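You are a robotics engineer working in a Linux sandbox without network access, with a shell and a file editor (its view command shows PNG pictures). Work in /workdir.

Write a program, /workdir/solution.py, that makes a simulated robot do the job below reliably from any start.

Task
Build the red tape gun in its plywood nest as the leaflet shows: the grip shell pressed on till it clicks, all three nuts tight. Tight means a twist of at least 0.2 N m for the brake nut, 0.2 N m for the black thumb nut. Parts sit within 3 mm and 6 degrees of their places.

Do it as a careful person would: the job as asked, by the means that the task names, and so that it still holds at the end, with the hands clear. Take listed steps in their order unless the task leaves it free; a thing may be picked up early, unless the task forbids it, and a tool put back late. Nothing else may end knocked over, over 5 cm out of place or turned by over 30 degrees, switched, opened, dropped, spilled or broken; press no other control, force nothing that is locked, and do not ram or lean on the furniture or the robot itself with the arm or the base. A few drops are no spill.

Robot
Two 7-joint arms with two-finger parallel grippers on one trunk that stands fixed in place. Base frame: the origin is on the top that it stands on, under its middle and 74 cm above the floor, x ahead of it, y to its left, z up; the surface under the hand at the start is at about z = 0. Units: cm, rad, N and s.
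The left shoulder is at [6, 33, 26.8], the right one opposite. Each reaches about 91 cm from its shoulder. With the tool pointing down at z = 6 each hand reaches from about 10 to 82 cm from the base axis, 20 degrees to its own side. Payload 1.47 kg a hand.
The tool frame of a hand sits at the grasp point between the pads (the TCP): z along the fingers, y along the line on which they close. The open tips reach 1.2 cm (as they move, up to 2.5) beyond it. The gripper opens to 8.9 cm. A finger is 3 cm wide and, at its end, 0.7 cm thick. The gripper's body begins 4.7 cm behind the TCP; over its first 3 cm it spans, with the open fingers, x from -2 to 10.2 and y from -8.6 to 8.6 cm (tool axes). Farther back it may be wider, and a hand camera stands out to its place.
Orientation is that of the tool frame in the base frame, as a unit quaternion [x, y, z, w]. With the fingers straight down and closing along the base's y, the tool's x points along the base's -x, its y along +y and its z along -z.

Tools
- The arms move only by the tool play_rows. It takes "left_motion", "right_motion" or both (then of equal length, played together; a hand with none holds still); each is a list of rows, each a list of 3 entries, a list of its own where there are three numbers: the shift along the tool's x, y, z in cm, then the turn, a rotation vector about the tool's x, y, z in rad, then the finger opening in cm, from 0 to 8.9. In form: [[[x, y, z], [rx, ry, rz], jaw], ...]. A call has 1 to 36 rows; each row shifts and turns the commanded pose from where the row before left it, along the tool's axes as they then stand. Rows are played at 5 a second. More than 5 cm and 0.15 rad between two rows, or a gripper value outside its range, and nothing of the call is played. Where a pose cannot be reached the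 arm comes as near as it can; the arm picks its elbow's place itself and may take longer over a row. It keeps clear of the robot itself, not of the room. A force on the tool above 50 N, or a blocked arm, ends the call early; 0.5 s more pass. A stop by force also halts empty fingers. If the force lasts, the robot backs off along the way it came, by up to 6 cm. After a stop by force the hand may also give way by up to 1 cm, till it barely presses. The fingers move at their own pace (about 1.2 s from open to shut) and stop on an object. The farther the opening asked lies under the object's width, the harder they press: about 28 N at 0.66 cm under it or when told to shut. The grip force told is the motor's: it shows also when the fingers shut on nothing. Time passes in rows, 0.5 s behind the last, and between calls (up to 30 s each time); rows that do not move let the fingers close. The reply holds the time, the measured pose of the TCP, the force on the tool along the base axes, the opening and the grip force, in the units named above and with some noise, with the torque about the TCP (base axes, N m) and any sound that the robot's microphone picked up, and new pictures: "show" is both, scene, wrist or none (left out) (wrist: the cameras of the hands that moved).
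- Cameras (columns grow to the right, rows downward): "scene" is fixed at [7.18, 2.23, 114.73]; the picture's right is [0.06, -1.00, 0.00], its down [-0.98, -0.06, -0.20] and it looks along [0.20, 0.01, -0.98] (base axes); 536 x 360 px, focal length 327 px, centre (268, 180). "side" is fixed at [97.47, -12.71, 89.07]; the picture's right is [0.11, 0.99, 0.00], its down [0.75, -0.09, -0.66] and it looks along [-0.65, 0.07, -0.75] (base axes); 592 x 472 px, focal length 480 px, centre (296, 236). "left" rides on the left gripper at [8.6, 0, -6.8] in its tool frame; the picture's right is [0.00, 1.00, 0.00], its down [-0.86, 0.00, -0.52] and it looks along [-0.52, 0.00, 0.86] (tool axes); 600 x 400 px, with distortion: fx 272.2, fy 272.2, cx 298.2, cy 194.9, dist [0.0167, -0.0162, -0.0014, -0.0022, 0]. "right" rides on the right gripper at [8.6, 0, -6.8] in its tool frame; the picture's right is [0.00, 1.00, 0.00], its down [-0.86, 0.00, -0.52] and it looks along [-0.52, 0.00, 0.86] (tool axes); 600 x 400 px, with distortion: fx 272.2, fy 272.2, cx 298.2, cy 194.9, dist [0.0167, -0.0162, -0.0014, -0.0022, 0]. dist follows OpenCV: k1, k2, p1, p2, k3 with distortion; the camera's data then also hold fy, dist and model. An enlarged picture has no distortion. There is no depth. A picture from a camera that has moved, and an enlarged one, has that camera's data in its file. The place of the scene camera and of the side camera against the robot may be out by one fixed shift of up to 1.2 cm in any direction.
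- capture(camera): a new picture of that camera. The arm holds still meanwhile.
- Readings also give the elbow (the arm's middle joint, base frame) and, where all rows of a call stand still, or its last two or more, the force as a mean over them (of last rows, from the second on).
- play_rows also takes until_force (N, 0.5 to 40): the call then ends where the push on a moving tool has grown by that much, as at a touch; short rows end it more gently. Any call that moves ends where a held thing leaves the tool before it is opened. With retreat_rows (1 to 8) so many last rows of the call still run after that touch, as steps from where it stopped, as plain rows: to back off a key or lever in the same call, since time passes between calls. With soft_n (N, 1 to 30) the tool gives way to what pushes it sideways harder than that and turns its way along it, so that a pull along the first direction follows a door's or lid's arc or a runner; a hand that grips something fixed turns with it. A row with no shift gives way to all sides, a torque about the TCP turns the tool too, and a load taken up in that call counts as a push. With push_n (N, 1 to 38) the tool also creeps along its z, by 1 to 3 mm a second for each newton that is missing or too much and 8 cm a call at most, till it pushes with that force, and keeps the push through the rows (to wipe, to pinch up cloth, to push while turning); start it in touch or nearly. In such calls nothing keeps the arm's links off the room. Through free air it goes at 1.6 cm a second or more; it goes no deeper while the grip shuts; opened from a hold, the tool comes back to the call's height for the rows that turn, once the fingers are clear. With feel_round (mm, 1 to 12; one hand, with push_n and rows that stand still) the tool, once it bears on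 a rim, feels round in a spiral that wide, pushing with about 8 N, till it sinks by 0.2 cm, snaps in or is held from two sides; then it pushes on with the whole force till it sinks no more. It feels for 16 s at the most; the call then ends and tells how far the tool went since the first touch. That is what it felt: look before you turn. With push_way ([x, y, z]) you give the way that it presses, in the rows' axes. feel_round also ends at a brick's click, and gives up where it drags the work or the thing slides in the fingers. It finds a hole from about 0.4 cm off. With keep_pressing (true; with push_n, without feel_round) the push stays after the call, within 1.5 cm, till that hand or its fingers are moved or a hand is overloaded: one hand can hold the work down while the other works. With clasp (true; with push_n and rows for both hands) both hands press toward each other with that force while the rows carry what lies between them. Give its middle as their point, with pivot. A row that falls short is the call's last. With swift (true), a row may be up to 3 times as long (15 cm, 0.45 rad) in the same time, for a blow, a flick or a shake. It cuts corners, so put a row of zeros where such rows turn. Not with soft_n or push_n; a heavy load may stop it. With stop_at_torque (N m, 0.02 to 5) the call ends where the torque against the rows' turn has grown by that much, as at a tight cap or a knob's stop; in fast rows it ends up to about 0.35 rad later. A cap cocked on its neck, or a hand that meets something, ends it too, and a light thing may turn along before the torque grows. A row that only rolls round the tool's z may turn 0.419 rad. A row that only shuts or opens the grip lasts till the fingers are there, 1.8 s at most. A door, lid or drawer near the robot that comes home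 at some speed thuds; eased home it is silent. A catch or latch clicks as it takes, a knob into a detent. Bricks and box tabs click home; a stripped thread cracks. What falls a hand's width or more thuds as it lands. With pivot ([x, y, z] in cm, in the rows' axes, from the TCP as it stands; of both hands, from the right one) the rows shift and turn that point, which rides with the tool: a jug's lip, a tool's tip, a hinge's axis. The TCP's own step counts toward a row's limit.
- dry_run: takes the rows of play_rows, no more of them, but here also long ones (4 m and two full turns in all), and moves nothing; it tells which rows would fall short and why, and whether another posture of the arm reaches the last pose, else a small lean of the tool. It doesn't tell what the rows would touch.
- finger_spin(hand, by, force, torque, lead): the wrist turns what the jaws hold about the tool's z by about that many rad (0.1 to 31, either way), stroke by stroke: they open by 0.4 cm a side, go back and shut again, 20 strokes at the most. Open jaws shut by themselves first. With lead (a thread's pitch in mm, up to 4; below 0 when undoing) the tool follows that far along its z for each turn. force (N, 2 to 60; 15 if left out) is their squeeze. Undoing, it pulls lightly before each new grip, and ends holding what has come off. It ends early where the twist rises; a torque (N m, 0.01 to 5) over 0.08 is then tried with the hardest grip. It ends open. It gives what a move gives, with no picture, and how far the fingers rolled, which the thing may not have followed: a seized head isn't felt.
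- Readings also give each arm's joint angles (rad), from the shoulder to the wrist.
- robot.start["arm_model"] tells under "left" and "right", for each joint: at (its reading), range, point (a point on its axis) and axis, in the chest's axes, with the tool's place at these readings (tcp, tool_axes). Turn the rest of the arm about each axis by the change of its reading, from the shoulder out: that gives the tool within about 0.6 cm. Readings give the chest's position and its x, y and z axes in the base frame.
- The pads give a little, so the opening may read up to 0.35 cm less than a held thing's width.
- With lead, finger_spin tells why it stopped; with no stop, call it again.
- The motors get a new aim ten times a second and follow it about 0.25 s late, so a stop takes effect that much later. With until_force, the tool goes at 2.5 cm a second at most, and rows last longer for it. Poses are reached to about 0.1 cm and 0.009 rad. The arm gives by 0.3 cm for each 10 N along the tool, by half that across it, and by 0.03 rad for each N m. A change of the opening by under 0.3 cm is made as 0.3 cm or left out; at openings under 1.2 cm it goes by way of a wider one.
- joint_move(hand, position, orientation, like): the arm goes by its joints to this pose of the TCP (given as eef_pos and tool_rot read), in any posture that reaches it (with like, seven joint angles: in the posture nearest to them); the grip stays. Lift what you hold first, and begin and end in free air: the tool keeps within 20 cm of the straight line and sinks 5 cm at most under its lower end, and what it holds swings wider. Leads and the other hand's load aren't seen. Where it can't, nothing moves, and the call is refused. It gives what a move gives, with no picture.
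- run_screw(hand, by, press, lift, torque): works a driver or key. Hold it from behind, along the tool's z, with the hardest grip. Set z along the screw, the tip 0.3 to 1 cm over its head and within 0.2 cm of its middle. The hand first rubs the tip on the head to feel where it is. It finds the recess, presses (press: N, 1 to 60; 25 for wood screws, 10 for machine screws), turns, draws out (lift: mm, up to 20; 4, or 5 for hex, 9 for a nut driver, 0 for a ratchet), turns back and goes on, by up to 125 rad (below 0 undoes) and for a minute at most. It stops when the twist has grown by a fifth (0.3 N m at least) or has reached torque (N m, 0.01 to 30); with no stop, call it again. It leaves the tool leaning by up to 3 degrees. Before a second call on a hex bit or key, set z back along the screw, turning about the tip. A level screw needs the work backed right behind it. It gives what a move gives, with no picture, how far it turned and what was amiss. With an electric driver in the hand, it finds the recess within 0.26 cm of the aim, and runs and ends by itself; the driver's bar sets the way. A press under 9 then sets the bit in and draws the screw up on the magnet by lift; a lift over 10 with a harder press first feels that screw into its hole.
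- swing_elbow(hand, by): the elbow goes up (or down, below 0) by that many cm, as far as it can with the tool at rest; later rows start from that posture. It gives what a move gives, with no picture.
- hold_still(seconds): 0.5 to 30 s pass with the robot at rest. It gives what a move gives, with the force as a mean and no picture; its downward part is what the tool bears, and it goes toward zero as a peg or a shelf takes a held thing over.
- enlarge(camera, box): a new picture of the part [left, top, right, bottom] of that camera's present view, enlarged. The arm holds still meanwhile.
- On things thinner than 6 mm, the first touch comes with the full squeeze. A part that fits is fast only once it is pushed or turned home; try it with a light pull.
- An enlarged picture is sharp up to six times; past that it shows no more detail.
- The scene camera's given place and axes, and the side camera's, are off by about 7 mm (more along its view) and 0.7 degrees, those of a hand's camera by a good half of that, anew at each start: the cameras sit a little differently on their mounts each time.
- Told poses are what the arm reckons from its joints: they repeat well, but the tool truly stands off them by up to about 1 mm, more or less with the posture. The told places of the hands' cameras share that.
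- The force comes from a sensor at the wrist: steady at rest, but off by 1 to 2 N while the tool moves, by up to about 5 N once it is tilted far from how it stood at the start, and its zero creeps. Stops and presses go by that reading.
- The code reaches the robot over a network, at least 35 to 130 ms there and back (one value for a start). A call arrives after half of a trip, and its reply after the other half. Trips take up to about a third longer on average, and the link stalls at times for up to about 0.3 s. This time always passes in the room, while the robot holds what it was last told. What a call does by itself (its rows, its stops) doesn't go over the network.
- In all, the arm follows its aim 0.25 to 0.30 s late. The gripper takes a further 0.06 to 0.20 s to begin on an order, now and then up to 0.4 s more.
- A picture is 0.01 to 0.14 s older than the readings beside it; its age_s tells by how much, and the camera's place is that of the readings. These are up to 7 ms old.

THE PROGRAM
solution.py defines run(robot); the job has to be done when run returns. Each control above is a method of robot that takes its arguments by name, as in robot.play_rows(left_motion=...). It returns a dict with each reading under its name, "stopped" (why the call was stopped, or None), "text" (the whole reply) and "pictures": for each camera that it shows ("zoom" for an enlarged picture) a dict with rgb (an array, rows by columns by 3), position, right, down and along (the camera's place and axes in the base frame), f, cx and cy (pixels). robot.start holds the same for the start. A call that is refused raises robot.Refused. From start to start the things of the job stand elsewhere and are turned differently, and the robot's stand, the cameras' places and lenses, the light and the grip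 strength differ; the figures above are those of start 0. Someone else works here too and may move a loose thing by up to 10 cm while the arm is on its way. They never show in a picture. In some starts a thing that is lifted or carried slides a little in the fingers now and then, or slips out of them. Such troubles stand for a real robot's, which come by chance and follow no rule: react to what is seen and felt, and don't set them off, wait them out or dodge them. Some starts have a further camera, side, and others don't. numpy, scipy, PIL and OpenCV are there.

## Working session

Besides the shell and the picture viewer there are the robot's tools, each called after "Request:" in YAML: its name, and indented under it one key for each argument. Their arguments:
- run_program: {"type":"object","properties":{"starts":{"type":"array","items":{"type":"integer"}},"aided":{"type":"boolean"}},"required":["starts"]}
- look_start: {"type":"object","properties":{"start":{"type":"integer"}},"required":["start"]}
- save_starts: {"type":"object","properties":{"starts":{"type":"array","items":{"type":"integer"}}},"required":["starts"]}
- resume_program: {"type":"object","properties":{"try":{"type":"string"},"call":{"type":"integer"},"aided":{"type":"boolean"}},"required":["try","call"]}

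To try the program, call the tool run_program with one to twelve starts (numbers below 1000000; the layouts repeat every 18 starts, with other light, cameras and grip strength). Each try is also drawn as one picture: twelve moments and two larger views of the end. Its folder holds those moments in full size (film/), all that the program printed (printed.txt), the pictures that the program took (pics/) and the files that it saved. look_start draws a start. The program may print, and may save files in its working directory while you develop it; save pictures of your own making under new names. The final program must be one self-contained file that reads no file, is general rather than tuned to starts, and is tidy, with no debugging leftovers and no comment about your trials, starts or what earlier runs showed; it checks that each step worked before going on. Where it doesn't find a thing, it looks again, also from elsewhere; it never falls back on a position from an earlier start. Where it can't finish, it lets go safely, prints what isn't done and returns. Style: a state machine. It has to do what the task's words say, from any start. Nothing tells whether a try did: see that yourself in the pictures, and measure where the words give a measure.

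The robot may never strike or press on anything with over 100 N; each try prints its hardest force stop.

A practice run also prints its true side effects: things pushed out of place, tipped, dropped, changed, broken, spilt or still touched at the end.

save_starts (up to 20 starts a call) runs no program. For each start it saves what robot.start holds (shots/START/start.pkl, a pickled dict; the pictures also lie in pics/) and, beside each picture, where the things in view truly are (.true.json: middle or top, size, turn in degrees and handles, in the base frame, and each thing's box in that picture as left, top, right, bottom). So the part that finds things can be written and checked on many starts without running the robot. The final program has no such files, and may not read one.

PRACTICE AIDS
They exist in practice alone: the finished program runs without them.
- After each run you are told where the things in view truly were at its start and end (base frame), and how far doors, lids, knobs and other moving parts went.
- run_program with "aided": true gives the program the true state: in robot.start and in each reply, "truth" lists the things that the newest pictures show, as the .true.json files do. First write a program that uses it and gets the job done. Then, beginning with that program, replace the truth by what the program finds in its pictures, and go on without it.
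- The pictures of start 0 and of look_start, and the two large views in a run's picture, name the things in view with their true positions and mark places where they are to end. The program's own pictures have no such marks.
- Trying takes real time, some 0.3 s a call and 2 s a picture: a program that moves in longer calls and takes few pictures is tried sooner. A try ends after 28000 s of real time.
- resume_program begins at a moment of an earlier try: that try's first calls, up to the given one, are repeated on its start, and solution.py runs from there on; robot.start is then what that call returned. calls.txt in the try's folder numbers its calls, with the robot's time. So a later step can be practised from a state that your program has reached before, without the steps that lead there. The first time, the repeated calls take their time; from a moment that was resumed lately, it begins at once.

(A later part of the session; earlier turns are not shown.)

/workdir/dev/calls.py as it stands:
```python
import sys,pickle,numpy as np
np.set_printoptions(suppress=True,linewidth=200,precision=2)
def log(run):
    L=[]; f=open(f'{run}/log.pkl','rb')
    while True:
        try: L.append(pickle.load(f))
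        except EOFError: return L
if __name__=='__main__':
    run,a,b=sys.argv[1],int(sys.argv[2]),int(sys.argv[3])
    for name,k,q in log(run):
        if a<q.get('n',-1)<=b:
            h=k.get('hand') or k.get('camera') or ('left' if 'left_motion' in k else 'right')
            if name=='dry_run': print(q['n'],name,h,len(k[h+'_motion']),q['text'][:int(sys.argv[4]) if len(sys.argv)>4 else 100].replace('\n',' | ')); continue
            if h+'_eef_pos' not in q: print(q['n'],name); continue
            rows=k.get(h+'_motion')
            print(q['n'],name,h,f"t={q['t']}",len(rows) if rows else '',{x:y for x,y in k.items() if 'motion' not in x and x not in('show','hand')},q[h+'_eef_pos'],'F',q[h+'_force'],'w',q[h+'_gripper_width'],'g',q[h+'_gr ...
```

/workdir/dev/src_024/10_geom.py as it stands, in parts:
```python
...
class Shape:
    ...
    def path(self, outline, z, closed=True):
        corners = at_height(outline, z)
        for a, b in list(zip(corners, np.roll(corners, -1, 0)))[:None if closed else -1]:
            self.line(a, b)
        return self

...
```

```bash
cd /workdir; sed -n 290,530p dev/src/70_job.py
```

```text
        """Put the part down, to take it anew."""
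        if not self.put_aside():
            raise Trouble(f"there is no free spot for the {self.part.kind.name}")
        return self.approach if lean(self.part.where) < 0.01 and not self.troubles else self.seek

    # ---- putting a part on

    def carry(self):
        arm = self.arm
        for landing in self.seatings(arm, self.pick)[:6]:
            tool = landing.where @ inverse(arm.hold)
            hover = shift(z=self.step.entry + 2.0 - self.step.height) @ tool
            if self.bench.travel(arm, hover, [shift(z=landing.drop) @ tool]):
                self.landing = Landing(inverse(self.frame.where) @ landing.where, landing.drop)
                return self.align
        return self.set_down

    def align(self):
        """Bring the part just above its pin, by pictures of both: the frame has play in its pocket."""
        arm, entry = self.arm, self.step.entry
        for gaps in ((1.2, 0.7), (0.3,)):
            close, is_seen = self.sight_load()
            if not is_seen:
                raise Trouble(f"the {self.part.kind.name} does not show as it should in the hand")
            self.finder.follow_frame([close, self.bench.view(arm, self.frame.corners)])
            for gap in gaps:
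                arm.move([shift(z=entry + gap - self.seat[2, 3]) @ self.seat @ inverse(arm.hold)])
        return self.engage

    def sink(self, underside, step, force):
        """Move the part straight toward this height till it meets something; gives the height reached."""
        arm = self.arm
        arm.follow([shift(z=underside - (arm.aim @ arm.hold)[2, 3]) @ arm.aim], step=step, until_force=force)
        self.check_grip()
        return self.part.where[2, 3]

    def engage(self):
        step = self.step
        if self.sink(max(step.height, step.entry - 0.7), 0.15, 3.5) > step.entry - 0.3:
            self.arm.feel_for_hole(3.0)
        self.sight_load()
        if self.part.where[2, 3] > step.entry - 0.3 or lean(self.part.where) > 0.15:
            raise Trouble(f"the {step.kind.name} did not go on")
        return self.lower

    def lower(self):
        """Take the part down as far as the fingers can go; it may catch where a thread ends."""
        step = self.step
        goal = step.height + (THREAD_LENGTH if step.pitch else self.landing.drop)
        for attempt in range(4):
            reached = self.sink(goal, 0.3, 5.0)
            if reached < goal + (0.6 if step.is_fastened else 0.3) or attempt == 3:
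                break
            if attempt == 2:
                self.arm.feel_for_hole(1.5)
            else:
                self.sink(min(step.entry - 0.3, reached + 0.3), 0.3, 5.0)
        return self.let_go

    def let_go(self):
        self.is_placed = True
        self.release()
        return self.inspect

    # ---- checking a part, and making it fast

    def sight_placed(self):
        """Find the part at any height on its pin, from two sides or more; false if it is not there."""
        part, step, seat = self.part, self.step, self.seat
        part.where, toward = seat, heading(self.arm.tool)
        points = np.vstack([around(part, 1.2), part.corners + (step.entry - step.height) * UP])
        views = []
        for sides in ((0.0, 1.6), (-1.6, 0.8)):
            looks = (self.bench.look(self.arm, points, 8.0 + np.ptp(points[:, 2]) / 2, toward + side, 0.66)
                     for side in sides)
            views += filter(None, looks)
            trials = [(0.0, None)]
            for above in np.arange(0.0, step.entry - step.height + 0.1, 0.45):
                where, score = fit(part.kind, shift(z=above) @ seat, views, ON_PIN, (0.2, 0.1, 0.05, 0.03))
                if np.linalg.norm((where - seat)[:2, 3]) < 0.4 and where[2, 3] > seat[2, 3] - 0.3:
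                    trials.append((score * (0.9 if above else 1.0), where))
            score, where = max(trials, key=lambda trial: trial[0])
            if score > 0.45 * part.kind.clarity:
                part.where = where
                return True
        return False

    def inspect(self):
        step = self.step
        if not self.sight_placed() and not self.is_fast:
            return self.seek
        is_home = self.part.where[2, 3] < self.seat[2, 3] + 0.25 and lean(self.part.where) < 0.08
        if is_home and self.is_fast == step.is_fastened:
            return self.next_part
        self.remedies += 1
        if self.remedies > MOST_REMEDIES and self.is_fast:
            self.doubts.append(f"the {step.kind.name} is fast, but seems to sit too high")
            return self.next_part
        if step.pitch:
            return self.give_up if self.remedies > MOST_REMEDIES else self.loosen if self.is_fast else self.tighten
        if self.remedies > MOST_REMEDIES:
            self.remedies = 0
            return self.approach
        return self.snap if step.kind is SHELL else self.nudge

    def go_above(self, tools, opening):
        """Take the hand above the handiest of these poses; gives that pose."""
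        bench, arm = self.bench, self.arm
        arm.jaw = opening
        tools = [tool for tool in tools if is_likely_in_reach(arm, tool)]
        for tool in sorted(tools, key=lambda tool: strain(bench, arm, tool, opening, (self.part,)))[:4]:
            above = self.step.entry + 1.5 + fingertip(opening) - tool[2, 3]
            if bench.travel(arm, shift(z=max(2.5, above)) @ tool, [tool]):
                return tool
        raise Trouble(f"the hand found no way to the {self.part.kind.name}")

    def touch_top(self, along, force):
        """Bring the fingertips down on the part, along from its grip, till they push with this force."""
        part, step = self.part, self.step
        spot = part.kind.grips[0].axes[:2, 3] + (along, 0.0)
        top = place(part.where, (*spot, 2 * part.kind.middle[2])) + fingertip(step.straddle) * UP
        ways = [heading(self.seat @ grip.axes) for grip in part.kind.grips if grip.exact]
        tool = self.go_above([pointing_down(top, way) for way in ways], step.straddle)
        self.arm.follow([shift(z=self.seat[2, 3] - part.where[2, 3] - 0.2) @ tool], step=0.25, until_force=force)

    def nudge(self):
        self.touch_top(0.0, NUDGE_FORCE)
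        self.arm.rise(HOVER)
        return self.inspect

    def snap(self):
        """Press on the shell ever harder till it clicks: in its middle, or else over one of its studs."""
        arm = self.arm
        self.touch_top((0.0, STUD_SPAN, -STUD_SPAN)[self.remedies - 1], 5.0)
        arm.heard = "" if self.is_fast else arm.heard
        for _ in range(14):
            if "snap" in arm.heard or arm.force[2] > SNAP_FORCE:
                break
            deeper = min(0.3, 0.035 * (SNAP_FORCE + 1.5 - arm.force[2]))
            arm.play([shift(*(0.01 * arm.force[:2]), -deeper) @ arm.aim] * 3)
        self.is_fast = self.is_fast or "snap" in arm.heard
        arm.rise(HOVER)
        return self.inspect

    def straddle_nut(self):
        """Set the open fingers round the nut on its thread; gives the tool's pose."""
        grip = self.part.kind.grips[0]
        tcp = place(self.part.where, grasp_of(grip)[:3, 3]) + 0.15 * UP
        tool = self.go_above([pointing_down(tcp, way) for way in np.arange(12) * FULL_TURN / 12], grip.width + 1.2)
        self.arm.follow([tool], step=0.4, until_force=5.0)
        if distance(self.arm.tool, tool) > 0.4:
            raise Trouble(f"the fingers met something on their way to the {self.part.kind.name}")
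        return tool

    def tighten(self):
        arm, step = self.arm, self.step
        tool = self.straddle_nut()
        lowest = tool[2, 3] + self.seat[2, 3] - self.part.where[2, 3] + 0.2
        for _ in range(5):
            reply = arm.read(self.robot.finger_spin(hand=arm.hand, by=20.0, force=20.0, torque=NUT_TORQUE,
                                                    lead=step.pitch))
            self.is_fast = "rose to the torque" in (reply["stopped"] or "")
            if self.is_fast:
                break
            arm.move([pointing_down((*tool[:2, 3], max(lowest, arm.tool[2, 3])), heading(arm.tool))])
        arm.rise(HOVER)
        return self.inspect

    def loosen(self):
        """Back off a nut that got tight before it was home, so that it can start afresh."""
        self.straddle_nut()
        self.is_fast = False
        self.arm.read(self.robot.finger_spin(hand=self.arm.hand, by=-12.0, force=40.0, lead=-self.step.pitch))
        self.arm.set_jaw(self.arm.jaw)
        self.arm.rise(HOVER)
        return self.inspect

    def next_part(self):
        self.finder.loose.remove(self.part)
        self.part.where = self.seat
        self.done += 1
        return self.choose_part

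    # ---- troubles, and the end

    def after_trouble(self, state, trouble):
        print(f"Trouble in {state.__name__}: {trouble}")
        self.troubles += 1
        if state in (self.give_up, self.finish):
            return self.finish if state == self.give_up else self.report
        if self.troubles > MOST_TROUBLES:
            return self.give_up
        return self.recover if self.is_stocked else state

    def recover(self):
        """Lift the hand clear, and go on from what it holds."""
        arm = self.bench.working
        if arm.load and not self.is_gripping():
            arm.load.where, arm.load = shift(z=-arm.load.corners[:, 2].min()) @ arm.load.where, None
        if not arm.load:
            arm.set_jaw(max(arm.jaw, self.pick.opening if self.pick else 0.0))
        arm.follow([backed_off(arm.tool, np.clip(CRUISE_HEIGHT - arm.tool[2, 3], 0.0, HOVER))], step=1.5)
        self.bench.step_out(arm)
        if arm.load:
            return self.carry if self.troubles % 2 else self.set_down
        return self.inspect if self.is_placed else self.seek

    def give_up(self):
        """Put down what is held, where it does no harm."""
        arm = self.bench.working
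        if arm and arm.load:
            arm.follow([shift(z=HOVER) @ arm.tool], step=1.0)
            if not (self.is_gripping() and self.put_aside()):
                arm.follow([shift(z=-arm.load.corners[:, 2].min()) @ arm.tool], step=0.5, until_force=4.0)
                self.release()
        return self.finish

    def finish(self):
        for arm in self.bench.arms:
            self.bench.park(arm)
        return self.report

    def report(self):
        missing = [step.kind.name for step in STEPS[self.done:]]
        print(f"Not done, still to fit: {', '.join(missing)}." if missing else "The tape gun is built.")
        for doubt in self.doubts:
            print(f"In doubt: {doubt}.")


def run(robot):
    job = Job(robot)
    state = job.start
    while state:
        try:
            state = state()
        except (Trouble, robot.Refused) as trouble:
            state = job.after_trouble(state, trouble)
```

```bash
cd /workdir; cat dev/exp/tumble.py; cat dev/t_tumble.py; cat dev/rv.py; cat dev/exp/drop.py; cat dev/build.py; ls dev dev/exp dev/mains
```

```text
def responses(view, size, masked=True):
    key=(size,masked)
    if key not in view.responses:
        _, cosine, sine = view.edge_field * (view.unexplained(NEST_TOP) if masked else 1)
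        disc = cv2.getStructuringElement(cv2.MORPH_ELLIPSE, (2 * size - 1, 2 * size - 1))
        layers = []
        for angle in np.arange(DIRECTIONS) * FULL_TURN / DIRECTIONS:
            layer = cv2.dilate(np.maximum(0, cosine * math.cos(angle) + sine * math.sin(angle)) ** 2, disc)
            layer -= cv2.blur(layer, (6 * size + 9, 6 * size + 9))
            layers.append(np.round(100 * layer).astype(np.int8))
        view.responses[key] = np.array(layers)
    return view.responses[key]

@functools.lru_cache(maxsize=None)
def outline(kind, direction):
    eye = kind.middle + 30.0 * unit(direction)
    points, tangents, _ = kind.shape.edges(eye)
    seen = np.flatnonzero(~kind.shape.hides(points, eye))
    pick = seen[np.linspace(0, len(seen) - 1, 60).astype(int)]
    return points[pick] - kind.middle, tangents[pick]

def all_attitudes(kind):
    step = min(0.45, PAR['step'] / kind.radius)
    most = math.pi / 2 if kind.two_way else math.pi
    for tilt in np.linspace(0.0, most, math.ceil(most / step) + 1):
        for yaw in np.linspace(0.0, FULL_TURN, max(1, math.ceil(FULL_TURN * math.sin(tilt) / step)), endpoint=False):
            for spin in np.linspace(0.0, kind.period, max(1, round(kind.period / step)), endpoint=False):
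                yield turn(z=yaw) @ turn(x=tilt) @ turn(z=spin)
PAR=dict(step=1.1,tol=0.7,top=30,col=0.5)
class Scan:
    def __init__(self, kind, view, centres, cell):
        self.kind,self.view,self.centre=kind,view,centres.mean(0)
        self.stride=max(1,round(PAR['tol']*cell*view.pixels_per_cm(self.centre)))
        s=self.stride
        colour=kind.colour.likeness(view)*view.unexplained(NEST_TOP)
        colour=np.round(100*(cv2.blur(colour,(s,s))-cv2.blur(colour,(8*s+9,8*s+9)))).astype(np.int8)
        layers=np.concatenate([responses(view,s),colour[None]])[:,::s,::s]
        spots=np.round(view.project(centres)/s).astype(int)
        self.margin=math.ceil(1.5*kind.radius/(PAR['tol']*cell))+2
        spots=np.clip(spots,-self.margin,np.array(layers.shape[:0:-1])+self.margin)
        low=spots.min(0); self.spots=tuple((spots-low).T[::-1]); size=np.ptp(spots,axis=0)+1
        pad=2*self.margin+1
        self.windows=np.lib.stride_tricks.sliding_window_view(np.pad(layers,((0,0),(pad,pad),(pad,pad))),size[::-1],(1,2))
        self.origin=low+pad-view.project(self.centre)/s
    def __call__(self,R):
        eye=unit((self.view.camera[:3,3]-self.centre)@R)
        points,tangents=outline(self.kind,tuple(np.round(5*eye).astype(int)))
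        points=np.vstack([points,points+0.01*tangents,self.kind.shape.inside[:NIN]-self.kind.middle])
        px=self.view.project(self.centre+points@R.T)
        al=px[60:120]-px[:60]
        d=np.round(np.arctan2(-al[:,0],al[:,1])*DIRECTIONS/math.pi).astype(int)%DIRECTIONS
        u,v=np.round(self.origin+np.vstack([px[:60],px[120:]])/self.stride).astype(int).T
        d=np.r_[d,np.full(len(u)-60,DIRECTIONS)]
        return self.windows[d,v,u].sum(0,dtype=np.int16)[self.spots]
NIN=20
def tumbled(kind, views, centre, reach, rise=2.0):
    cell=0.07*kind.radius+0.15
    st=lambda r: np.arange(-r,r+cell/2,cell)
    centres=centre+np.array(list(itertools.product(st(reach),st(reach),st(rise))))
    views=[v for v in views if v.contains(v.project(centre),-20)]
    scans=[Scan(kind,v,centres,cell) for v in views]
    trials=[]
    for att in all_attitudes(kind):
        R=att[:3,:3]
        total=sum(s(R) for s in scans)*(centres[:,2]+((kind.shape.corners-kind.middle)@R[2]).min()>-0.5)
        i=total.argmax(); trials.append((total[i]/len(scans)/6000,shift(*centres[i])@att@shift(*-kind.middle)))
    return sorted(trials,key=lambda t:-t[0])
def refine(kind,views,trials,n):
    out=[]
    for c,w in trials[:n]:
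        w,s=fit(kind,w,views,LOOSE,(0.4,0.25,0.15,0.09,0.07)); out.append((s,c,w))
    return out
exec(open('/workdir/dev/rv.py').read()); exec(open('/workdir/dev/exp/tumble.py').read())
import time
CASES=[('runs/025_start4',237,(64,65,66),(36.9,-1.0,4.9)),('runs/025_start4',1465,(361,362,363),(43.2,-2.0,6.2)),('runs/025_start2',1591,(458,459,460),(39.6,6.3,2.0)),('runs/024_start13',219,(61,62,63),(37.8,-12.3,2.9))]
ims=[]
for run,n,vs,tr in CASES:
    D=rviews(run); j=rstate(run,n); f=j.finder; part=j.part; kind=part.kind
    j.bench.things.remove(part)
    views=[rview(D,i,j.bench.things) for i in vs]
    t=time.time(); T=[]
    c=place(j.frame.where,(6.5,1.5,0))
    for z in (2.2,6.0): T+=tumbled(kind,views,c+z*UP,8.0)
    T.sort(key=lambda t:-t[0]); t1=time.time()
    R=refine(kind,views,T,30)
    print(kind.name,tr,len(T),round(t1-t,1),round(time.time()-t1,1))
    for k in np.argsort([-r[0] for r in R])[:4]:
        s,c_,w=R[k]; print('  ',k,round(s,2),round(c_,2),place(w,kind.middle),w[2,:3],has_its_colour(kind,w,views),f.is_vacant(kind,w))
    w=max(R,key=lambda r:r[0])[2]; ims+=[draw(v,kind.shape,w) for v in views]
mont(ims,3,'/tmp/m.png',1.0,0.7)
exec(open('/workdir/dev/lib.py').read())
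import pickle,io
np.set_printoptions(suppress=True,linewidth=200,precision=3)
def rviews(run):
    D=[]; f=open(f'{run}/views.pkl','rb')
    while True:
        try: D.append(pickle.load(f))
        except EOFError: break
    files=sorted(glob.glob(f'{run}/pics/*_zoom.png'),key=lambda f:int(os.path.basename(f).split('_')[0]))
    files=files[len(files)-len(D):]
    for d,fn in zip(D,files): d['file']=fn
    return D
def rview(D,no,things=None,width=8.9):
    d=dict(D[no]); d['rgb']=cv2.imread(d['file'])[:,:,::-1].copy()
    return View(d,d['camera'],Thing(gripper(round(d.get('width',width),1),False),d['tool']),things or [])
class U(pickle.Unpickler):
    def persistent_load(s,p): return None if p[0]=='robot' else globals()[p[1]] if p[0]=='g' else np.zeros(p[1],np.uint8)
def rstate(run,n,name='*'):
    return U(open(glob.glob(f'{run}/st_{n:04d}_{name}.pkl')[0],'rb')).load()[0]

# dev only: open the jaws at a random row of the rise or the carry, once a part; skip parts that are given up
import sys as _sys
DROP={'rng':None,'done':set(),'rows':None,'steps':(), 'truth':{}}
def install_drops(job,steps,seed=0):
    DROP['steps']=steps; DROP['job']=job
    DROP['rng']=np.random.default_rng(seed+int(abs(job.robot.start['left_eef_pos'][0])*1000))
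    _play=Arm.play
    def play(s,poses,**o):
        if s.load and job.done in DROP['steps'] and job.done not in DROP['done'] and NOW['state'] in('grasp','carry') and job.after_grasp==job.carry and len(poses)>3:
            rng=DROP['rng']
            if NOW['state']=='carry' or rng.random()<0.3:
                k=len(poses)-2 if NOW['state']=='grasp' else int(rng.integers(len(poses)//4,len(poses)-2))
                DROP['done'].add(job.done)
                rows=s.rows(poses[:k+2])
                for r in rows[max(0,k-1):]: r[2]=min(8.9,s.width+1.0)
                s.read(s.robot.play_rows(**{f'{s.hand}_motion':rows},show='none'))
                s.set_jaw(0.0)
                print('DROP',s.load.kind.name,NOW['state'],k,len(poses),s.tool[:3,3].round(1))
                return 'the held thing left the tool'
        return _play(s,poses,**o)
    Arm.play=play
    _gu=Job.give_up
    def give_up(j):
        _gu(j); print('SKIPPED',j.step.kind.name)
        if j.part in j.finder.loose: j.finder.loose.remove(j.part)
        j.done+=1; return j.choose_part
    Job.give_up=give_up
    _dump=Logged._dump
    def dump(s,name,k,r):
        for t in r.get('truth') or []:
            if isinstance(t,dict) and t.get('name','').endswith(job.step.kind.name if job.done<len(STEPS) else '?'): DROP['truth'][str(np.round(np.array(t['centre'])/3))]=t
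        _dump(s,name,k,r)
    Logged._dump=dump
    _seek=Job.seek
    def seek(j):
        DROP['truth'].clear()
        try: return _seek(j)
        finally: print('   SEEK',j.step.kind.name,'believed',j.part and (j.part.centre.round(1),j.part.where[2,:3].round(2)),'truth',[(t['centre'],t['tilt']) for t in DROP['truth'].values()])
    Job.seek=seek
"""build.py -> final; build.py dev [resume=PATH.pkl] [stop=EXPR] [patch=CODE] [recover=0]"""
import sys,glob,os,base64
src=''.join(open(f).read() for f in sorted(glob.glob('/workdir/dev/src/*.py')))
if len(sys.argv)>1:
    o=dict(a.split('=',1) for a in sys.argv[2:])
    res=base64.b64encode(open(glob.glob(o['resume'])[0],'rb').read()).decode() if 'resume' in o else ''
    src+=f"\nRESUME={res!r}\nRECOVER={o.get('recover','1')}\nSTOP=lambda job,name: {o.get('stop','False')}\ndef PATCH(job): {o.get('patch','pass')}\n"
    if 'extra' in o: src+=open(o['extra']).read()
    src+=open('/workdir/dev/logger.py').read()+'\n'+open(f'/workdir/dev/mains/{sys.argv[1]}.py').read()
compile(src,'solution.py','exec')
open('/workdir/solution.py','w').write(src); print(len(src.splitlines()),'lines')
dev:
big.pkl
build.py
calls.py
cams9.pkl
exp
guide_pose.pkl
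kin_test.py
lib.py
logger.py
m_frame.py
m_frame2.py
m_frame3.py
m_frame4.py
m_p2.py
m_parts.py
mains
meas.py
mont.py
pio.py
poses.pkl
rv.py
src
src_016
src_019
src_023
src_024
stats.py
sub.py
sv.py
t_big.py
t_chain.py
t_drop.py
t_frame.py
t_guide.py
t_parts.py
t_plan.py
t_seed.py
t_stats.py
t_sum.py
t_tumble.py
x0.py
xf.npy
xf2.npy

dev/exp:
drop.py
hop.py
thin.py
tumble.py

dev/mains:
dev.py
probe.py
survey.py
```

```bash
cd /workdir; grep -n "no way to its rest" runs/025_start10/out.txt | head -3; L=$(grep -n "no way to its rest" runs/025_start10/out.txt | head -1 | cut -d: -f1); sed -n "$((L-14)),$((L+12))p" runs/025_start10/out.txt | cut -c1-260; python dev/calls.py runs/025_start10 735 790 200
```

```text
101:TROUBLE grip shell seek the right arm found no way to its rest
102:Trouble in seek: the right arm found no way to its rest
106:TROUBLE grip shell seek the right arm found no way to its rest
   confirm grip shell [ 21.8 -56.1   0.8] 0.0 False v169 2s
   confirm grip shell [ 27.4 -57.7   0.8] 0.0 False v172 2s
   search grip shell None 33
   confirm grip shell [21.9 38.8  1.7] 0.0 False v193 2s
   confirm grip shell [ -5.1 -26.6   0.9] 0.0 False v196 3s
   confirm grip shell [ 18.8 -55.3   0.8] 0.0 False v199 3s
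   confirm grip shell [ -2.  -28.1   0.8] 0.0 False v202 3s
   search grip shell None 32
   SEEK grip shell believed (array([ 21.2, -54.7,   0.8]), array([-0.,  0.,  1.])) truth [([20.8, -55.7, 0.9], 0)]
TROUBLE grip shell seek the grip shell was not found again
Trouble in seek: the grip shell was not found again
[762 t=1599.0 cpu=407] recover grip shell
[765 t=1605.3 cpu=407] seek grip shell
   SEEK grip shell believed (array([ 21.2, -54.7,   0.8]), array([-0.,  0.,  1.])) truth [([20.8, -55.7, 0.9], 0)]
TROUBLE grip shell seek the right arm found no way to its rest
Trouble in seek: the right arm found no way to its rest
[766 t=1610.3 cpu=409] recover grip shell
[769 t=1614.3 cpu=409] seek grip shell
   SEEK grip shell believed (array([ 21.2, -54.7,   0.8]), array([-0.,  0.,  1.])) truth [([20.8, -55.7, 0.9], 0)]
TROUBLE grip shell seek the right arm found no way to its rest
Trouble in seek: the right arm found no way to its rest
[770 t=1620.1 cpu=411] recover grip shell
[773 t=1624.2 cpu=411] seek grip shell
   SEEK grip shell believed (array([ 21.2, -54.7,   0.8]), array([-0.,  0.,  1.])) truth [([20.8, -55.7, 0.9], 0)]
TROUBLE grip shell seek the right arm found no way to its rest
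Trouble in seek: the right arm found no way to its rest
[774 t=1630.0 cpu=412] recover grip shell
736 enlarge
737 dry_run left 34 left hand would fall short: row 5, 6, 7, 8, 9, 10, 11, 12, 13, 14, 15, 16, 17, 18, 19, 20, 21, 22, 23, 24, 25, 26, 27, 28, 29, 30, 31, 32, 33, 34 (row 5: the arm would meet the other arm; short by 5.8
738 dry_run left 31 left hand would fall short: row 5, 6, 7, 8, 9, 10, 11, 12, 13, 14, 15, 16, 17, 18, 19, 20, 21, 22, 23, 24, 25, 26, 27, 28, 29, 30, 31 (row 5: the arm would meet the other arm; short by 5.7 cm and 0.07
739 dry_run left 26 left hand would fall short: row 5, 6, 7, 8, 9, 10, 11, 12, 13, 14, 15, 16, 17, 18, 19, 20, 21, 22, 23, 24, 25, 26 (row 5: the arm would meet the other arm; short by 5.3 cm and 0.07 rad; another postur
740 dry_run left 27 left hand would fall short: row 4, 5, 6, 7, 8, 9, 10, 11, 12, 13, 14, 15, 16, 17, 18, 19, 20, 21, 22, 23, 24, 25, 26, 27 (row 4: the arm would meet the other arm; short by 2.9 cm and 0.035 rad; anothe
741 play_rows left t=1554.8 12 {} [-8.96, -18.86, 18.01] F [0.6, 0.3, -0.8] w 8.87 g 0.1 el [6.0, 19.3, 53.19]  
742 dry_run left 31 every row is in reach
743 play_rows left t=1562.8 36 {} [44.92, 56.99, 35.77] F [0.4, 0.7, -0.7] w 8.87 g 0.1 el [8.29, 35.6, 56.42]  
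744 play_rows left t=1565.2 8 {} [22.03, 74.1, 36.18] F [0.6, 0.2, -0.2] w 8.87 g 0.0 el [3.5, 35.92, 56.31]  
745 dry_run right 31 every row is in reach
746 play_rows right t=1572.4 32 {} [15.25, -55.37, 15.81] F [-0.7, -1.3, -0.7] w 4.61 g 0.0 el [-22.8, -39.7, 30.11]  
747 enlarge
748 dry_run right 32 every row is in reach
749 play_rows right t=1579.9 33 {} [20.8, -52.22, 15.83] F [-1.1, -1.3, -0.7] w 4.61 g 0.1 el [-16.81, -51.6, 22.6]  
750 enlarge
751 dry_run right 17 every row is in reach
752 play_rows right t=1584.4 18 {} [20.82, -58.4, 15.83] F [-0.8, -1.2, -0.4] w 4.61 g 0.0 el [-19.51, -46.49, 34.19]  
753 enlarge
754 dry_run right 24 every row is in reach
755 play_rows right t=1593.2 25 {} [-1.9, -19.98, 15.67] F [-1.0, -1.3, -0.7] w 4.61 g 0.1 el [31.2, -46.3, 35.31]  
756 enlarge
757 dry_run right 6 every row is in reach
758 play_rows right t=1595.5 7 {} [-5.66, -20.9, 15.71] F [-0.9, -1.3, -0.7] w 4.61 g 0.1 el [32.79, -38.91, 38.42]  
759 enlarge
760 dry_run right 12 every row is in reach
761 play_rows right t=1599.0 13 {} [-10.09, -28.49, 15.77] F [-0.9, -1.5, -0.7] w 4.61 g 0.1 el [32.31, -24.89, 38.21]  
762 enlarge
763 play_rows right t=1602.3 2 {} [-10.09, -28.48, 15.78] F [-1.0, -1.4, -0.7] w 4.61 g 0.1 el [32.31, -24.89, 38.21]  
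764 play_rows right t=1603.6 3 {} [-10.08, -28.47, 17.94] F [-0.9, -1.4, -1.0] w 4.61 g 0.0 el [32.09, -24.41, 38.31]  
765 play_rows right t=1605.3 5 {} [-15.84, -26.73, 17.92] F [-0.9, -1.4, -0.8] w 4.61 g 0.1 el [26.39, -23.0, 45.98]  
766 play_rows right t=1610.3 13 {} [-5.65, -20.84, 17.99] F [-1.2, -1.5, -0.9] w 4.61 g 0.0 el [32.72, -38.59, 38.69]  
767 play_rows right t=1611.6 2 {} [-5.66, -20.85, 17.98] F [-1.3, -1.5, -0.9] w 4.61 g 0.0 el [32.72, -38.59, 38.69]  
768 play_rows right t=1612.6 2 {} [-5.66, -20.85, 17.98] F [-1.2, -1.4, -1.0] w 4.61 g 0.1 el [32.72, -38.59, 38.69]  
769 play_rows right t=1614.3 5 {} [-9.83, -16.48, 17.94] F [-0.9, -1.6, -1.0] w 4.61 g 0.1 el [28.41, -34.6, 46.41]  
770 play_rows right t=1620.1 20 {} [-5.62, -20.89, 17.97] F [-1.2, -1.5, -0.9] w 4.61 g 0.1 el [32.71, -38.91, 38.61]  
771 play_rows right t=1621.3 2 {} [-5.62, -20.89, 17.96] F [-1.2, -1.5, -0.9] w 4.61 g 0.1 el [32.71, -38.91, 38.61]  
772 play_rows right t=1622.4 2 {} [-5.62, -20.89, 17.96] F [-1.3, -1.5, -0.9] w 4.61 g 0.0 el [32.71, -38.91, 38.61]  
773 play_rows right t=1624.2 6 {} [-9.82, -16.54, 17.97] F [-0.9, -1.5, -1.0] w 4.61 g 0.1 el [28.39, -34.89, 46.41]  
774 play_rows right t=1630.0 20 {} [-5.65, -20.91, 18.08] F [-1.1, -1.7, -0.8] w 4.61 g 0.1 el [32.5, -39.22, 38.91]  
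775 play_rows right t=1631.3 2 {} [-5.65, -20.91, 18.09] F [-1.2, -1.7, -0.8] w 4.61 g 0.1 el [32.51, -39.11, 38.91]  
776 play_rows right t=1632.4 2 {} [-5.65, -20.91, 18.09] F [-1.1, -1.6, -0.8] w 4.61 g 0.0 el [32.51, -39.11, 38.91]  
777 play_rows right t=1634.0 5 {} [-9.83, -16.55, 18.12] F [-1.1, -1.3, -0.8] w 4.61 g 0.0 el [28.1, -35.08, 46.59]  
778 play_rows right t=1639.8 20 {} [-5.73, -20.87, 18.08] F [-1.3, -1.2, -1.0] w 4.61 g 0.1 el [32.3, -39.5, 39.19]  
779 play_rows right t=1645.2 20 {} [-5.7, -20.87, 18.06] F [-1.1, -1.3, -0.7] w 4.61 g 0.0 el [32.3, -39.23, 39.3]  
780 play_rows right t=1646.4 2 {} [-5.71, -20.89, 18.05] F [-1.1, -1.4, -0.7] w 4.61 g 0.0 el [32.3, -39.23, 39.3]  
781 play_rows right t=1647.4 2 {} [-5.71, -20.89, 18.05] F [-1.0, -1.3, -0.8] w 4.61 g 0.1 el [32.3, -39.23, 39.3]  
782 play_rows right t=1649.1 5 {} [-9.86, -16.55, 18.12] F [-1.0, -1.3, -0.9] w 4.61 g 0.0 el [27.7, -35.61, 47.0]  
783 play_rows right t=1653.9 20 {} [-5.67, -20.85, 18.04] F [-1.1, -1.4, -0.9] w 4.61 g 0.1 el [32.21, -39.71, 39.19]  
784 play_rows right t=1655.2 2 {} [-5.68, -20.86, 18.03] F [-1.1, -1.4, -0.8] w 4.61 g 0.0 el [32.21, -39.71, 39.19]  
785 play_rows right t=1656.2 2 {} [-5.68, -20.86, 18.03] F [-1.1, -1.6, -0.8] w 4.61 g 0.0 el [32.21, -39.71, 39.19]  
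786 play_rows right t=1657.9 5 {} [-9.87, -16.48, 18.02] F [-1.2, -1.6, -0.8] w 4.61 g 0.1 el [27.8, -35.58, 46.9]  
787 play_rows right t=1662.8 20 {} [-5.72, -20.91, 17.97] F [-1.2, -1.6, -0.5] w 4.61 g 0.0 el [32.1, -40.01, 39.42]  
788 play_rows right t=1664.0 2 {} [-5.72, -20.92, 17.96] F [-1.2, -1.7, -0.5] w 4.61 g 0.0 el [32.1, -40.01, 39.42]  
789 play_rows right t=1665.1 2 {} [-5.7, -20.92, 18.1] F [-1.4, -1.8, -0.6] w 4.61 g 0.1 el [32.11, -39.89, 39.42]  
790 play_rows right t=1666.7 5 {} [-9.88, -16.61, 18.11] F [-0.9, -1.4, -0.7] w 4.61 g 0.1 el [27.52, -36.18, 47.22]  
```

```bash
cd /workdir; cat dev/mains/dev.py dev/logger.py dev/calls.py dev/lib.py dev/sub.py dev/t_plan.py dev/t_chain.py dev/exp/thin.py
```

```text
import pickle, time, io, base64, os, traceback
np.set_printoptions(suppress=True,linewidth=200,precision=3)
G=globals()
class P(pickle.Pickler):
    def persistent_id(s,o):
        if isinstance(o,Logged): return ('robot',)
        if isinstance(o,type) and G.get(o.__name__) is o and o.__module__==Job.__module__: return ('g',o.__name__)
        if isinstance(o,Kind):
            for k,v in G.items():
                if v is o: return ('g',k)
        if isinstance(o,np.ndarray) and o.ndim==3 and o.dtype==np.uint8: return ('z',o.shape)
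class U(pickle.Unpickler):
    def persistent_load(s,p): return s.robot if p[0]=='robot' else G[p[1]] if p[0]=='g' else np.zeros(p[1],np.uint8)
NOW={'state':'','n':0,'view':0}
_vi=View.__init__
def _v(self,picture,*a):
    _vi(self,picture,*a); self.raw=picture; self.no=NOW['view']; NOW['view']+=1
    with open('views.pkl','ab') as f:
        pickle.dump(dict(no=self.no,state=NOW['n'],f=picture['f'],cx=picture['cx'],cy=picture['cy'],camera=self.camera,tool=self.hand.where,
                     width=NOW.get('width',8.9)),f)
View.__init__=_v
_bv=Bench.view
def bv(s,arm,pts): NOW['width']=arm.width; return _bv(s,arm,pts)
Bench.view=bv
_fit=fit
def fit(kind,where,views,spread,blurs=(0.2,0.1,0.05,0.03),axes=None):
    w,sc=_fit(kind,where,views,spread,blurs,axes)
    if spread is ON_PIN: NOW.setdefault('pin',[]).append((sc,w,views))
    elif NOW['state'] not in QUIET:
        R=np.eye(3) if axes is None else axes[:3,:3]
        d=R.T@(place(w,kind.middle)-place(where,kind.middle)); r=R.T@where[:3,:3]@rotation_between(where,w)
        print(f'   fit {kind.name} v{views[0].no} s={sc:.2f} d={d.round(2)} r={r.round(3)}')
        overlay(kind,w,views[0])
    return w,sc
def overlay(kind,w,v):
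        im=np.clip(255*(v.raw['rgb']/255.)**0.7,0,255).astype(np.uint8)[:,:,::-1].copy() if not hasattr(v,'im') else v.im
        for u,vv in v.visible_edges(kind.shape,w)[1]: cv2.circle(im,(int(round(u*16)),int(round(vv*16))),10,(0,255,0) if kind is not FRAME else (255,255,0),-1,cv2.LINE_AA,4)
        cv2.putText(im,f"v{v.no} {NOW['state']}",(3,14),0,.5,(0,255,255),1); v.im=im; cv2.imwrite(f'fit_{v.no:03d}.jpg',im)
_sp=Job.sight_placed
def sp(j):
    NOW['pin']=[]; r=_sp(j); P=NOW.pop('pin'); w=j.part.where
    if P and P[-1][2]:
        overlay(j.part.kind,w,P[-1][2][0]); overlay(j.part.kind,w,P[-1][2][-1])
        print(f"   fit {j.part.kind.name} v{P[-1][2][0].no} s={max([p[0] for p in P if p[1] is w]+[0]):.2f} d={(w-j.seat)[:3,3].round(2)} r=[{lean(w):.3f}] all:",' '.join(f'{p[0]:.2f}@{p[1][2,3]-j.seat[2,3]:.1f}' for p in sorted(P,key=lambda p:-p[0])[:6]))
    return r
Job.sight_placed=sp
_ap=Job.approach
def approach(j):
    r=_ap(j)
    if r==j.locate: p=j.pick; print(f'   pick {j.arm.hand} w={p.grip.width:.2f} tilt={p.tilt:.2f} aside={p.aside:.2f} overlap={p.overlap:.2f} tcp={p.tool[:3,3].round(1)} -> {j.after_grasp.__name__}')
    return r
Job.approach=approach
_fh=Arm.feel_for_hole
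def fh(s,w):
    a=s.tool[:3,3].copy(); _fh(s,w); print('   FEEL moved',(s.tool[:3,3]-a).round(2),'in tool axes',((s.tool[:3,3]-a)@s.tool[:3,:3]).round(2),s._stop)
Arm.feel_for_hole=fh
_rd=Arm.read
def rd(s,reply):
    s._stop=(reply.get('stopped') or '')[:110]; _rd(s,reply)
    if 'fingers rolled' in reply: print('   spin',reply['fingers rolled'],s.tool[:3,3].round(2),s._stop)
    elif NOW['state']=='snap' and s.force[2]>4: print('   press',s.tool[2,3],s.force)
    return reply
Arm.read=rd
QUIET=('find_frame','calibrate','take_stock','seek')
_follow=Arm.follow
def follow(s,wp,step=4.0,**o):
    r=_follow(s,wp,step,**o)
    if NOW['state'] in ('engage','lower','set_down','nudge') or r:
        print(f'   mv {s.hand[0]} to z={wp[-1][2,3]:.2f} err={(s.tool[:3,3]-wp[-1][:3,3]).round(2)} rot={(wp[-1][:3,:3]@rotation_between(wp[-1],s.tool)).round(3)} F={s.force} w={s.width} {"TOUCH" if r and "as much as was asked" in r else r or ""}')
    return r
Arm.follow=follow
_search=Finder.search
def search(s,kind,*a):
    t=time.process_time(); p=_search(s,kind,*a); print('   search',kind.name,None if p is None else (place(p,kind.middle).round(1),round(lean(p),2)),round(time.process_time()-t)); return p
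Finder.search=search
_conf=Finder.confirm
def conf(s,kind,w):
    t=time.process_time(); r=_conf(s,kind,w); print('   confirm',kind.name,w.round(1),round(r[0],2),r[1] is not None and (place(r[1],kind.middle).round(1),r[1][2,:3].round(2)),f"v{NOW['view']-1} {time.process_time()-t:.0f}s"); return r
Finder.confirm=conf
_cal=calibrate
def calibrate(views,frame,mount):
    m,w,sc=_cal(views,frame,mount); print('   calib',len(views),(inverse(CAMERA_MOUNT)@m)[:3,3].round(2),rotation_between(CAMERA_MOUNT,m).round(3),w[:3,3].round(2),round(heading(w),4),round(sc,2)); return m,w,sc
def run(robot):
    import sys
    out=sys.stdout; sys.stdout=open('out.txt','w')
    try: run2(robot)
    except Exception: traceback.print_exc(file=sys.stdout); print('CRASH')
    sys.stdout.close(); sys.stdout=out
    print(''.join([l[:160].rstrip()+'\n' for l in open('out.txt') if l.startswith(('TROUBLE','CRASH','The tape','Not done','In doubt','SKIP'))][-10:]),'last:',NOW['state'],NOW['n'])
def run2(robot):
    robot=Logged(robot)
    if RESUME:
        u=U(io.BytesIO(base64.b64decode(RESUME))); u.robot=robot; job,name,robot._n=u.load(); state=getattr(job,name)
        r=robot.hold_still(seconds=0.5)
        PATCH(job)
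        for a in job.bench.arms: a.read(r)
    else:
        job=Job(robot); state=job.start; PATCH(job)
    while state:
        name=state.__name__; NOW['state']=name; NOW['n']=robot._n
        with open(f'st_{robot._n:04d}_{name}.pkl','wb') as f: P(f).dump((job,name,robot._n))
        print(f'[{robot._n} t={robot.t} cpu={time.process_time():.0f}] {name} {job.step.kind.name if job.done<len(STEPS) else ""}',flush=True)
        if STOP(job,name): break
        try: state=state()
        except (Trouble,robot.Refused) as e:
            print('TROUBLE',job.step.kind.name if job.done<len(STEPS) else '',name,str(e)[:110])
            if not RECOVER: break
            state=job.after_trouble(state,e)

import pickle as _pk
class Logged:
    """dev only: records every call and reply"""
    def __init__(s,robot):
        s._r=robot; s.start=robot.start; s.Refused=robot.Refused; s._f=open('log.pkl','wb'); s._n=0; s.t=0
        s._dump('start',{},robot.start)
    def _dump(s,name,k,r):
        q={a:b for a,b in r.items() if a!='pictures'}
        q['pictures']={c:{a:b for a,b in p.items() if a!='rgb'} for c,p in r.get('pictures',{}).items()}
        q['n']=s._n; s.t=r.get('t',s.t)
        _pk.dump((name,k,q),s._f); s._f.flush()
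    def __getattr__(s,name):
        fn=getattr(s._r,name)
        def call(**k):
            try: r=fn(**k)
            except s.Refused as e:
                s._dump(name,k,{'refused':str(e)}); print('   refused',name,str(e)[:200]); raise
            s._n+=1; s._dump(name,k,r)
            for key in r:
                if 'sound' in key or 'heard' in key: print('   SOUND',key,r[key])
            return r
        return call
import sys,pickle,numpy as np
np.set_printoptions(suppress=True,linewidth=200,precision=2)
def log(run):
    L=[]; f=open(f'{run}/log.pkl','rb')
    while True:
        try: L.append(pickle.load(f))
        except EOFError: return L
if __name__=='__main__':
    run,a,b=sys.argv[1],int(sys.argv[2]),int(sys.argv[3])
    for name,k,q in log(run):
        if a<q.get('n',-1)<=b:
            h=k.get('hand') or k.get('camera') or ('left' if 'left_motion' in k else 'right')
            if name=='dry_run': print(q['n'],name,h,len(k[h+'_motion']),q['text'][:int(sys.argv[4]) if len(sys.argv)>4 else 100].replace('\n',' | ')); continue
            if h+'_eef_pos' not in q: print(q['n'],name); continue
            rows=k.get(h+'_motion')
            print(q['n'],name,h,f"t={q['t']}",len(rows) if rows else '',{x:y for x,y in k.items() if 'motion' not in x and x not in('show','hand')},q[h+'_eef_pos'],'F',q[h+'_force'],'w',q[h+'_gripper_width'],'g',q[h+'_grip_force'],'el',q[h+'_elbow'],(q.get('stopped') or '')[:150],q.get('heard',''))
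import sys,glob; sys.path.insert(0,'/workdir/dev')
for _f in sorted(glob.glob('/workdir/dev/src/*.py')): exec(compile(open(_f).read(),_f,'exec'))
from pio import *
from mont import mont
def toolpose(r,h): return pose(Rotation.from_quat(r[h+'_tool_rot']).as_matrix(),r[h+'_eef_pos'])
def canvas(view,up=1):
    im=np.clip(255*(view.rgb/255)**0.75,0,255).astype(np.uint8)[:,:,::-1].copy()
    return cv2.resize(im,None,fx=up,fy=up) if up!=1 else im
def draw(view,shape,where,up=1,im=None,col=(0,255,0)):
    if im is None: im=canvas(view,up)
    _,px,_,_=view.visible_edges(shape,where)
    for u,v in (px+0.5)*up-0.5: cv2.circle(im,(int(round(u*16)),int(round(v*16))),12,col,-1,cv2.LINE_AA,4)
    return im
def sub(path, *pairs):
    path='/workdir/dev/'+path
    s=open(path).read()
    for a,b in pairs:
        assert s.count(a)==1,(path,a,s.count(a))
        s=s.replace(a,b)
    open(path,'w').write(s)
exec(open('/workdir/dev/rv.py').read())
import time
def pdesc(j,arm,p,st):
    g,rest=table_rest(j.part.kind,p.grip,p.hold)
    return (f'  {arm.hand} w={p.grip.width:.2f} tilt={p.tilt:.2f} aside={p.aside:.2f} overlap={p.overlap:.2f} back={(-p.tool[:3,2]).round(2)} camdir={p.tool[:3,0].round(2)} tcp={p.tool[:3,3].round(1)} wind={arm.polar(p.tool)[3]:.2f} disc={arm.discomfort(p.tool):.1f} -> {st.__name__} grade {g}')
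def show(j,n=4):
    t=time.time()
    for arm,p,st in itertools.islice(j.plans(),n): print(pdesc(j,arm,p,st),f'{time.time()-t:.1f}s')
if __name__=='__main__':
    j=rstate(sys.argv[1],int(sys.argv[2]),'approach'); print(j.part.kind.name,j.part.centre,j.part.where[:3,:3].round(2).tolist(),len(j.failed_picks)); show(j,int(sys.argv[3]))
"""offline: chains of plans for each kind in each lying attitude on the bare table (ideal world). args: names [run state]"""
exec(open('/workdir/dev/t_plan.py').read().split("if __name__")[0])
def fresh(run,n):
    j=rstate(run,n,'approach'); b=j.bench
    for a in b.arms: a.wind_offset=WIND_OFFSET; a.is_flipped=False
    return j
def chain(j,part):
    out=[]
    for _ in range(5):
        j.begin_step(part); t=time.time()
        r=next(j.plans(),None)
        if not r: out.append('NONE'); break
        arm,p,st=r; g,rest=table_rest(part.kind,p.grip,p.hold)
        out.append(f'{arm.hand[0]} w={p.grip.width:.1f} sl={math.pi-lean(p.tool):.1f} ov={p.overlap:.2f} bend={arm.bend(p.tool):.1f} {st.__name__[:3]} g{g}')
        if st==j.carry or g==STANDS: break
        j.arm,j.pick,arm.load,arm.hold=arm,p,part,p.hold; part.where=shift(z=30)@part.where
        L=next(j.landings_aside(),None); arm.load=None
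        if not L: out.append('NO SPOT'); break
        out[-1]+=f' @{place(L.where,part.kind.middle).round(1)} {time.time()-t:.0f}s'
        if g==RIGHTS_ITSELF: out[-1]+=f' lean {lean(L.where):.2f}'; break
        part.where=L.where
    return ' -> '.join(out)
if __name__=='__main__':
  j=fresh('runs/023_start16',258); b=j.bench
  b.things[:]=[t for t in b.things if t not in j.finder.loose and t.kind is not PLATE_REST]
  for i,step in enumerate(STEPS):
    k=step.kind
    if i and STEPS[i-1].kind is k or k.name not in sys.argv[1]: continue
    j.done=i
    for n,att in enumerate((UPRIGHT,*k.attitudes)):
        if k.name in('spacer sleeve','rubber roller') and n==2 or n==0 and k is not PLATE: continue
        for yaw in (0.3,2.0,4.0):
            part=Thing(k,shift(36,-30)@turn(z=yaw)@k.resting(att)); b.things.append(part)
            print(k.name,n,f'lean={lean(att):.2f} yaw={yaw}:',chain(j,part),flush=True); b.things.remove(part)

def exp(job):
    global THIN_MARGIN
    for idx in (13,9):
        job.done=idx; job.choose_part()
        for margin in (0.12,-0.05,-0.05,0.15,-0.12,-0.05,0.05,-0.05):
            THIN_MARGIN=margin; job.troubles=job.approaches=0
            st=job.approach
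            try:
                while st not in (job.carry,job.set_down):
                    NOW['state']=st.__name__; st=st()
                arm=job.arm; NOW['state']='exp'
                print('PICKED',job.part.kind.name,margin,'tips',round(job.pick.tool[2,3]-fingertip(job.pick.grip.width),2),'w',arm.width,arm.tool[:3,3].round(2))
                job.sight_load(); home=arm.tool
                for k in range(3):
                    arm.move([shift(0,0,6)@home,shift(-8,0,6)@home@turn(z=0.6),shift(0,0,6)@home,shift(0,0,-4)@home,home],step=3.0)
                job.sight_load(); print('KEPT w',arm.width)
                job.put_aside()
            except Trouble as e:
                print('TROUBLE',margin,str(e)[:100]); st=job.recover()
                while st!=job.approach: NOW['state']=st.__name__; st=st()
```

```bash
cd /workdir; time python dev/t_tumble.py; python - <<'E'
import sys; sys.path.insert(0,'dev')
from calls import log
for name,k,q in log('runs/025_start2'):
    if 1591<=q.get('n',-1)<=1600 and q.get('truth'):
        for t in q['truth']:
            if 'sleeve' in t['name']: print(q['n'],t)
E
```

```text
grip shell (36.9, -1.0, 4.9) 12580 7.2 1.8
   23 0.58 0.23 [36.823 -1.006  4.908] [0.441 0.847 0.298] True True
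   9 0.58 0.24 [36.824 -1.004  4.911] [0.441 0.847 0.298] True True
   3 0.57 0.26 [36.826 -1.003  4.914] [0.441 0.846 0.299] True True
   2 0.57 0.26 [36.829 -1.     4.923] [0.441 0.846 0.301] True True
tape wiper (43.2, -2.0, 6.2) 9024 6.2 2.2
   0 0.57 0.3 [43.271 -1.997  6.208] [-0.246  0.013  0.969] True True
   6 0.45 0.2 [43.23  -2.02   6.199] [-0.245 -0.    -0.97 ] True True
   9 0.4 0.2 [41.815  1.503  7.152] [ 0.242 -0.001  0.97 ] True True
   26 0.39 0.19 [43.545 -2.007  6.237] [-0.204  0.11   0.973] True True
spacer sleeve (39.6, 6.3, 2.0) 98 0.4 1.2
   6 0.36 0.21 [39.329  6.551  1.228] [-0.031  0.951  0.308] True False
   7 0.35 0.21 [40.083  6.705  4.128] [0.135 0.654 0.745] True True
   5 0.33 0.22 [39.559  6.213  2.416] [0.001 0.981 0.193] True True
   11 0.3 0.18 [39.63   6.286  1.848] [0.033 0.998 0.062] True True
grip shell (37.8, -12.3, 2.9) 12580 6.7 1.6
   27 0.46 0.23 [ 37.952 -12.375   3.013] [-0.001  1.     0.027] True True
   15 0.39 0.24 [ 37.904 -12.485   2.773] [0.068 0.998 0.004] True True
   2 0.37 0.26 [ 37.948 -12.443   3.403] [0.09  0.996 0.001] True True
   11 0.36 0.25 [ 37.97  -12.448   3.419] [0.093 0.996 0.003] True True
1591 {'name': 'spacer sleeve', 'centre': [39.6, 6.3, 2.0], 'size': [1.3, 1.3, 5.2], 'yaw': -2.0, 'tilt': 90, 'foot_top_z': [1.2, 2.9]}
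1591 {'name': 'spacer sleeve', 'centre': [37.9, 3.6, 3.8], 'size': [1.3, 1.3, 5.2], 'yaw': -175.0, 'tilt': 0, 'foot_top_z': [1.2, 6.4]}
1592 {'name': 'spacer sleeve', 'centre': [39.6, 6.3, 2.0], 'size': [1.3, 1.3, 5.2], 'yaw': -2.0, 'tilt': 90, 'foot_top_z': [1.2, 2.9]}
1592 {'name': 'spacer sleeve', 'centre': [37.9, 3.6, 3.8], 'size': [1.3, 1.3, 5.2], 'yaw': -175.0, 'tilt': 0, 'foot_top_z': [1.2, 6.4]}
1593 {'name': 'spacer sleeve', 'centre': [39.6, 6.3, 2.0], 'size': [1.3, 1.3, 5.2], 'yaw': -2.0, 'tilt': 90, 'foot_top_z': [1.2, 2.9]}
1593 {'name': 'spacer sleeve', 'centre': [37.9, 3.6, 3.8], 'size': [1.3, 1.3, 5.2], 'yaw': -175.0, 'tilt': 0, 'foot_top_z': [1.2, 6.4]}
1594 {'name': 'spacer sleeve', 'centre': [39.6, 6.3, 2.0], 'size': [1.3, 1.3, 5.2], 'yaw': -2.0, 'tilt': 90, 'foot_top_z': [1.2, 2.9]}
1594 {'name': 'spacer sleeve', 'centre': [37.9, 3.6, 3.8], 'size': [1.3, 1.3, 5.2], 'yaw': -175.0, 'tilt': 0, 'foot_top_z': [1.2, 6.4]}
1595 {'name': 'spacer sleeve', 'centre': [39.6, 6.3, 2.0], 'size': [1.3, 1.3, 5.2], 'yaw': -2.0, 'tilt': 90, 'foot_top_z': [1.2, 2.9]}
1595 {'name': 'spacer sleeve', 'centre': [37.9, 3.6, 3.8], 'size': [1.3, 1.3, 5.2], 'yaw': -175.0, 'tilt': 0, 'foot_top_z': [1.2, 6.4]}
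1596 {'name': 'spacer sleeve', 'centre': [39.6, 6.3, 2.0], 'size': [1.3, 1.3, 5.2], 'yaw': -2.0, 'tilt': 90, 'foot_top_z': [1.2, 2.9]}
1596 {'name': 'spacer sleeve', 'centre': [37.9, 3.6, 3.8], 'size': [1.3, 1.3, 5.2], 'yaw': -175.0, 'tilt': 0, 'foot_top_z': [1.2, 6.4]}
1597 {'name': 'spacer sleeve', 'centre': [39.6, 6.3, 2.0], 'size': [1.3, 1.3, 5.2], 'yaw': -2.0, 'tilt': 90, 'foot_top_z': [1.2, 2.9]}
1597 {'name': 'spacer sleeve', 'centre': [37.9, 3.6, 3.8], 'size': [1.3, 1.3, 5.2], 'yaw': -175.0, 'tilt': 0, 'foot_top_z': [1.2, 6.4]}
1598 {'name': 'spacer sleeve', 'centre': [39.6, 6.3, 2.0], 'size': [1.3, 1.3, 5.2], 'yaw': -2.0, 'tilt': 90, 'foot_top_z': [1.2, 2.9]}
1598 {'name': 'spacer sleeve', 'centre': [37.9, 3.6, 3.8], 'size': [1.3, 1.3, 5.2], 'yaw': -175.0, 'tilt': 0, 'foot_top_z': [1.2, 6.4]}
1599 {'name': 'spacer sleeve', 'centre': [39.6, 6.3, 2.0], 'size': [1.3, 1.3, 5.2], 'yaw': -2.0, 'tilt': 90, 'foot_top_z': [1.2, 2.9]}
1599 {'name': 'spacer sleeve', 'centre': [37.9, 3.6, 3.8], 'size': [1.3, 1.3, 5.2], 'yaw': -175.0, 'tilt': 0, 'foot_top_z': [1.2, 6.4]}
1600 {'name': 'spacer sleeve', 'centre': [39.6, 6.3, 2.0], 'size': [1.3, 1.3, 5.2], 'yaw': -2.0, 'tilt': 90, 'foot_top_z': [1.2, 2.9]}
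1600 {'name': 'spacer sleeve', 'centre': [37.9, 3.6, 3.8], 'size': [1.3, 1.3, 5.2], 'yaw': -175.0, 'tilt': 0, 'foot_top_z': [1.2, 6.4]}
real	0m28.525s
user	0m28.278s
sys	0m0.134s
```

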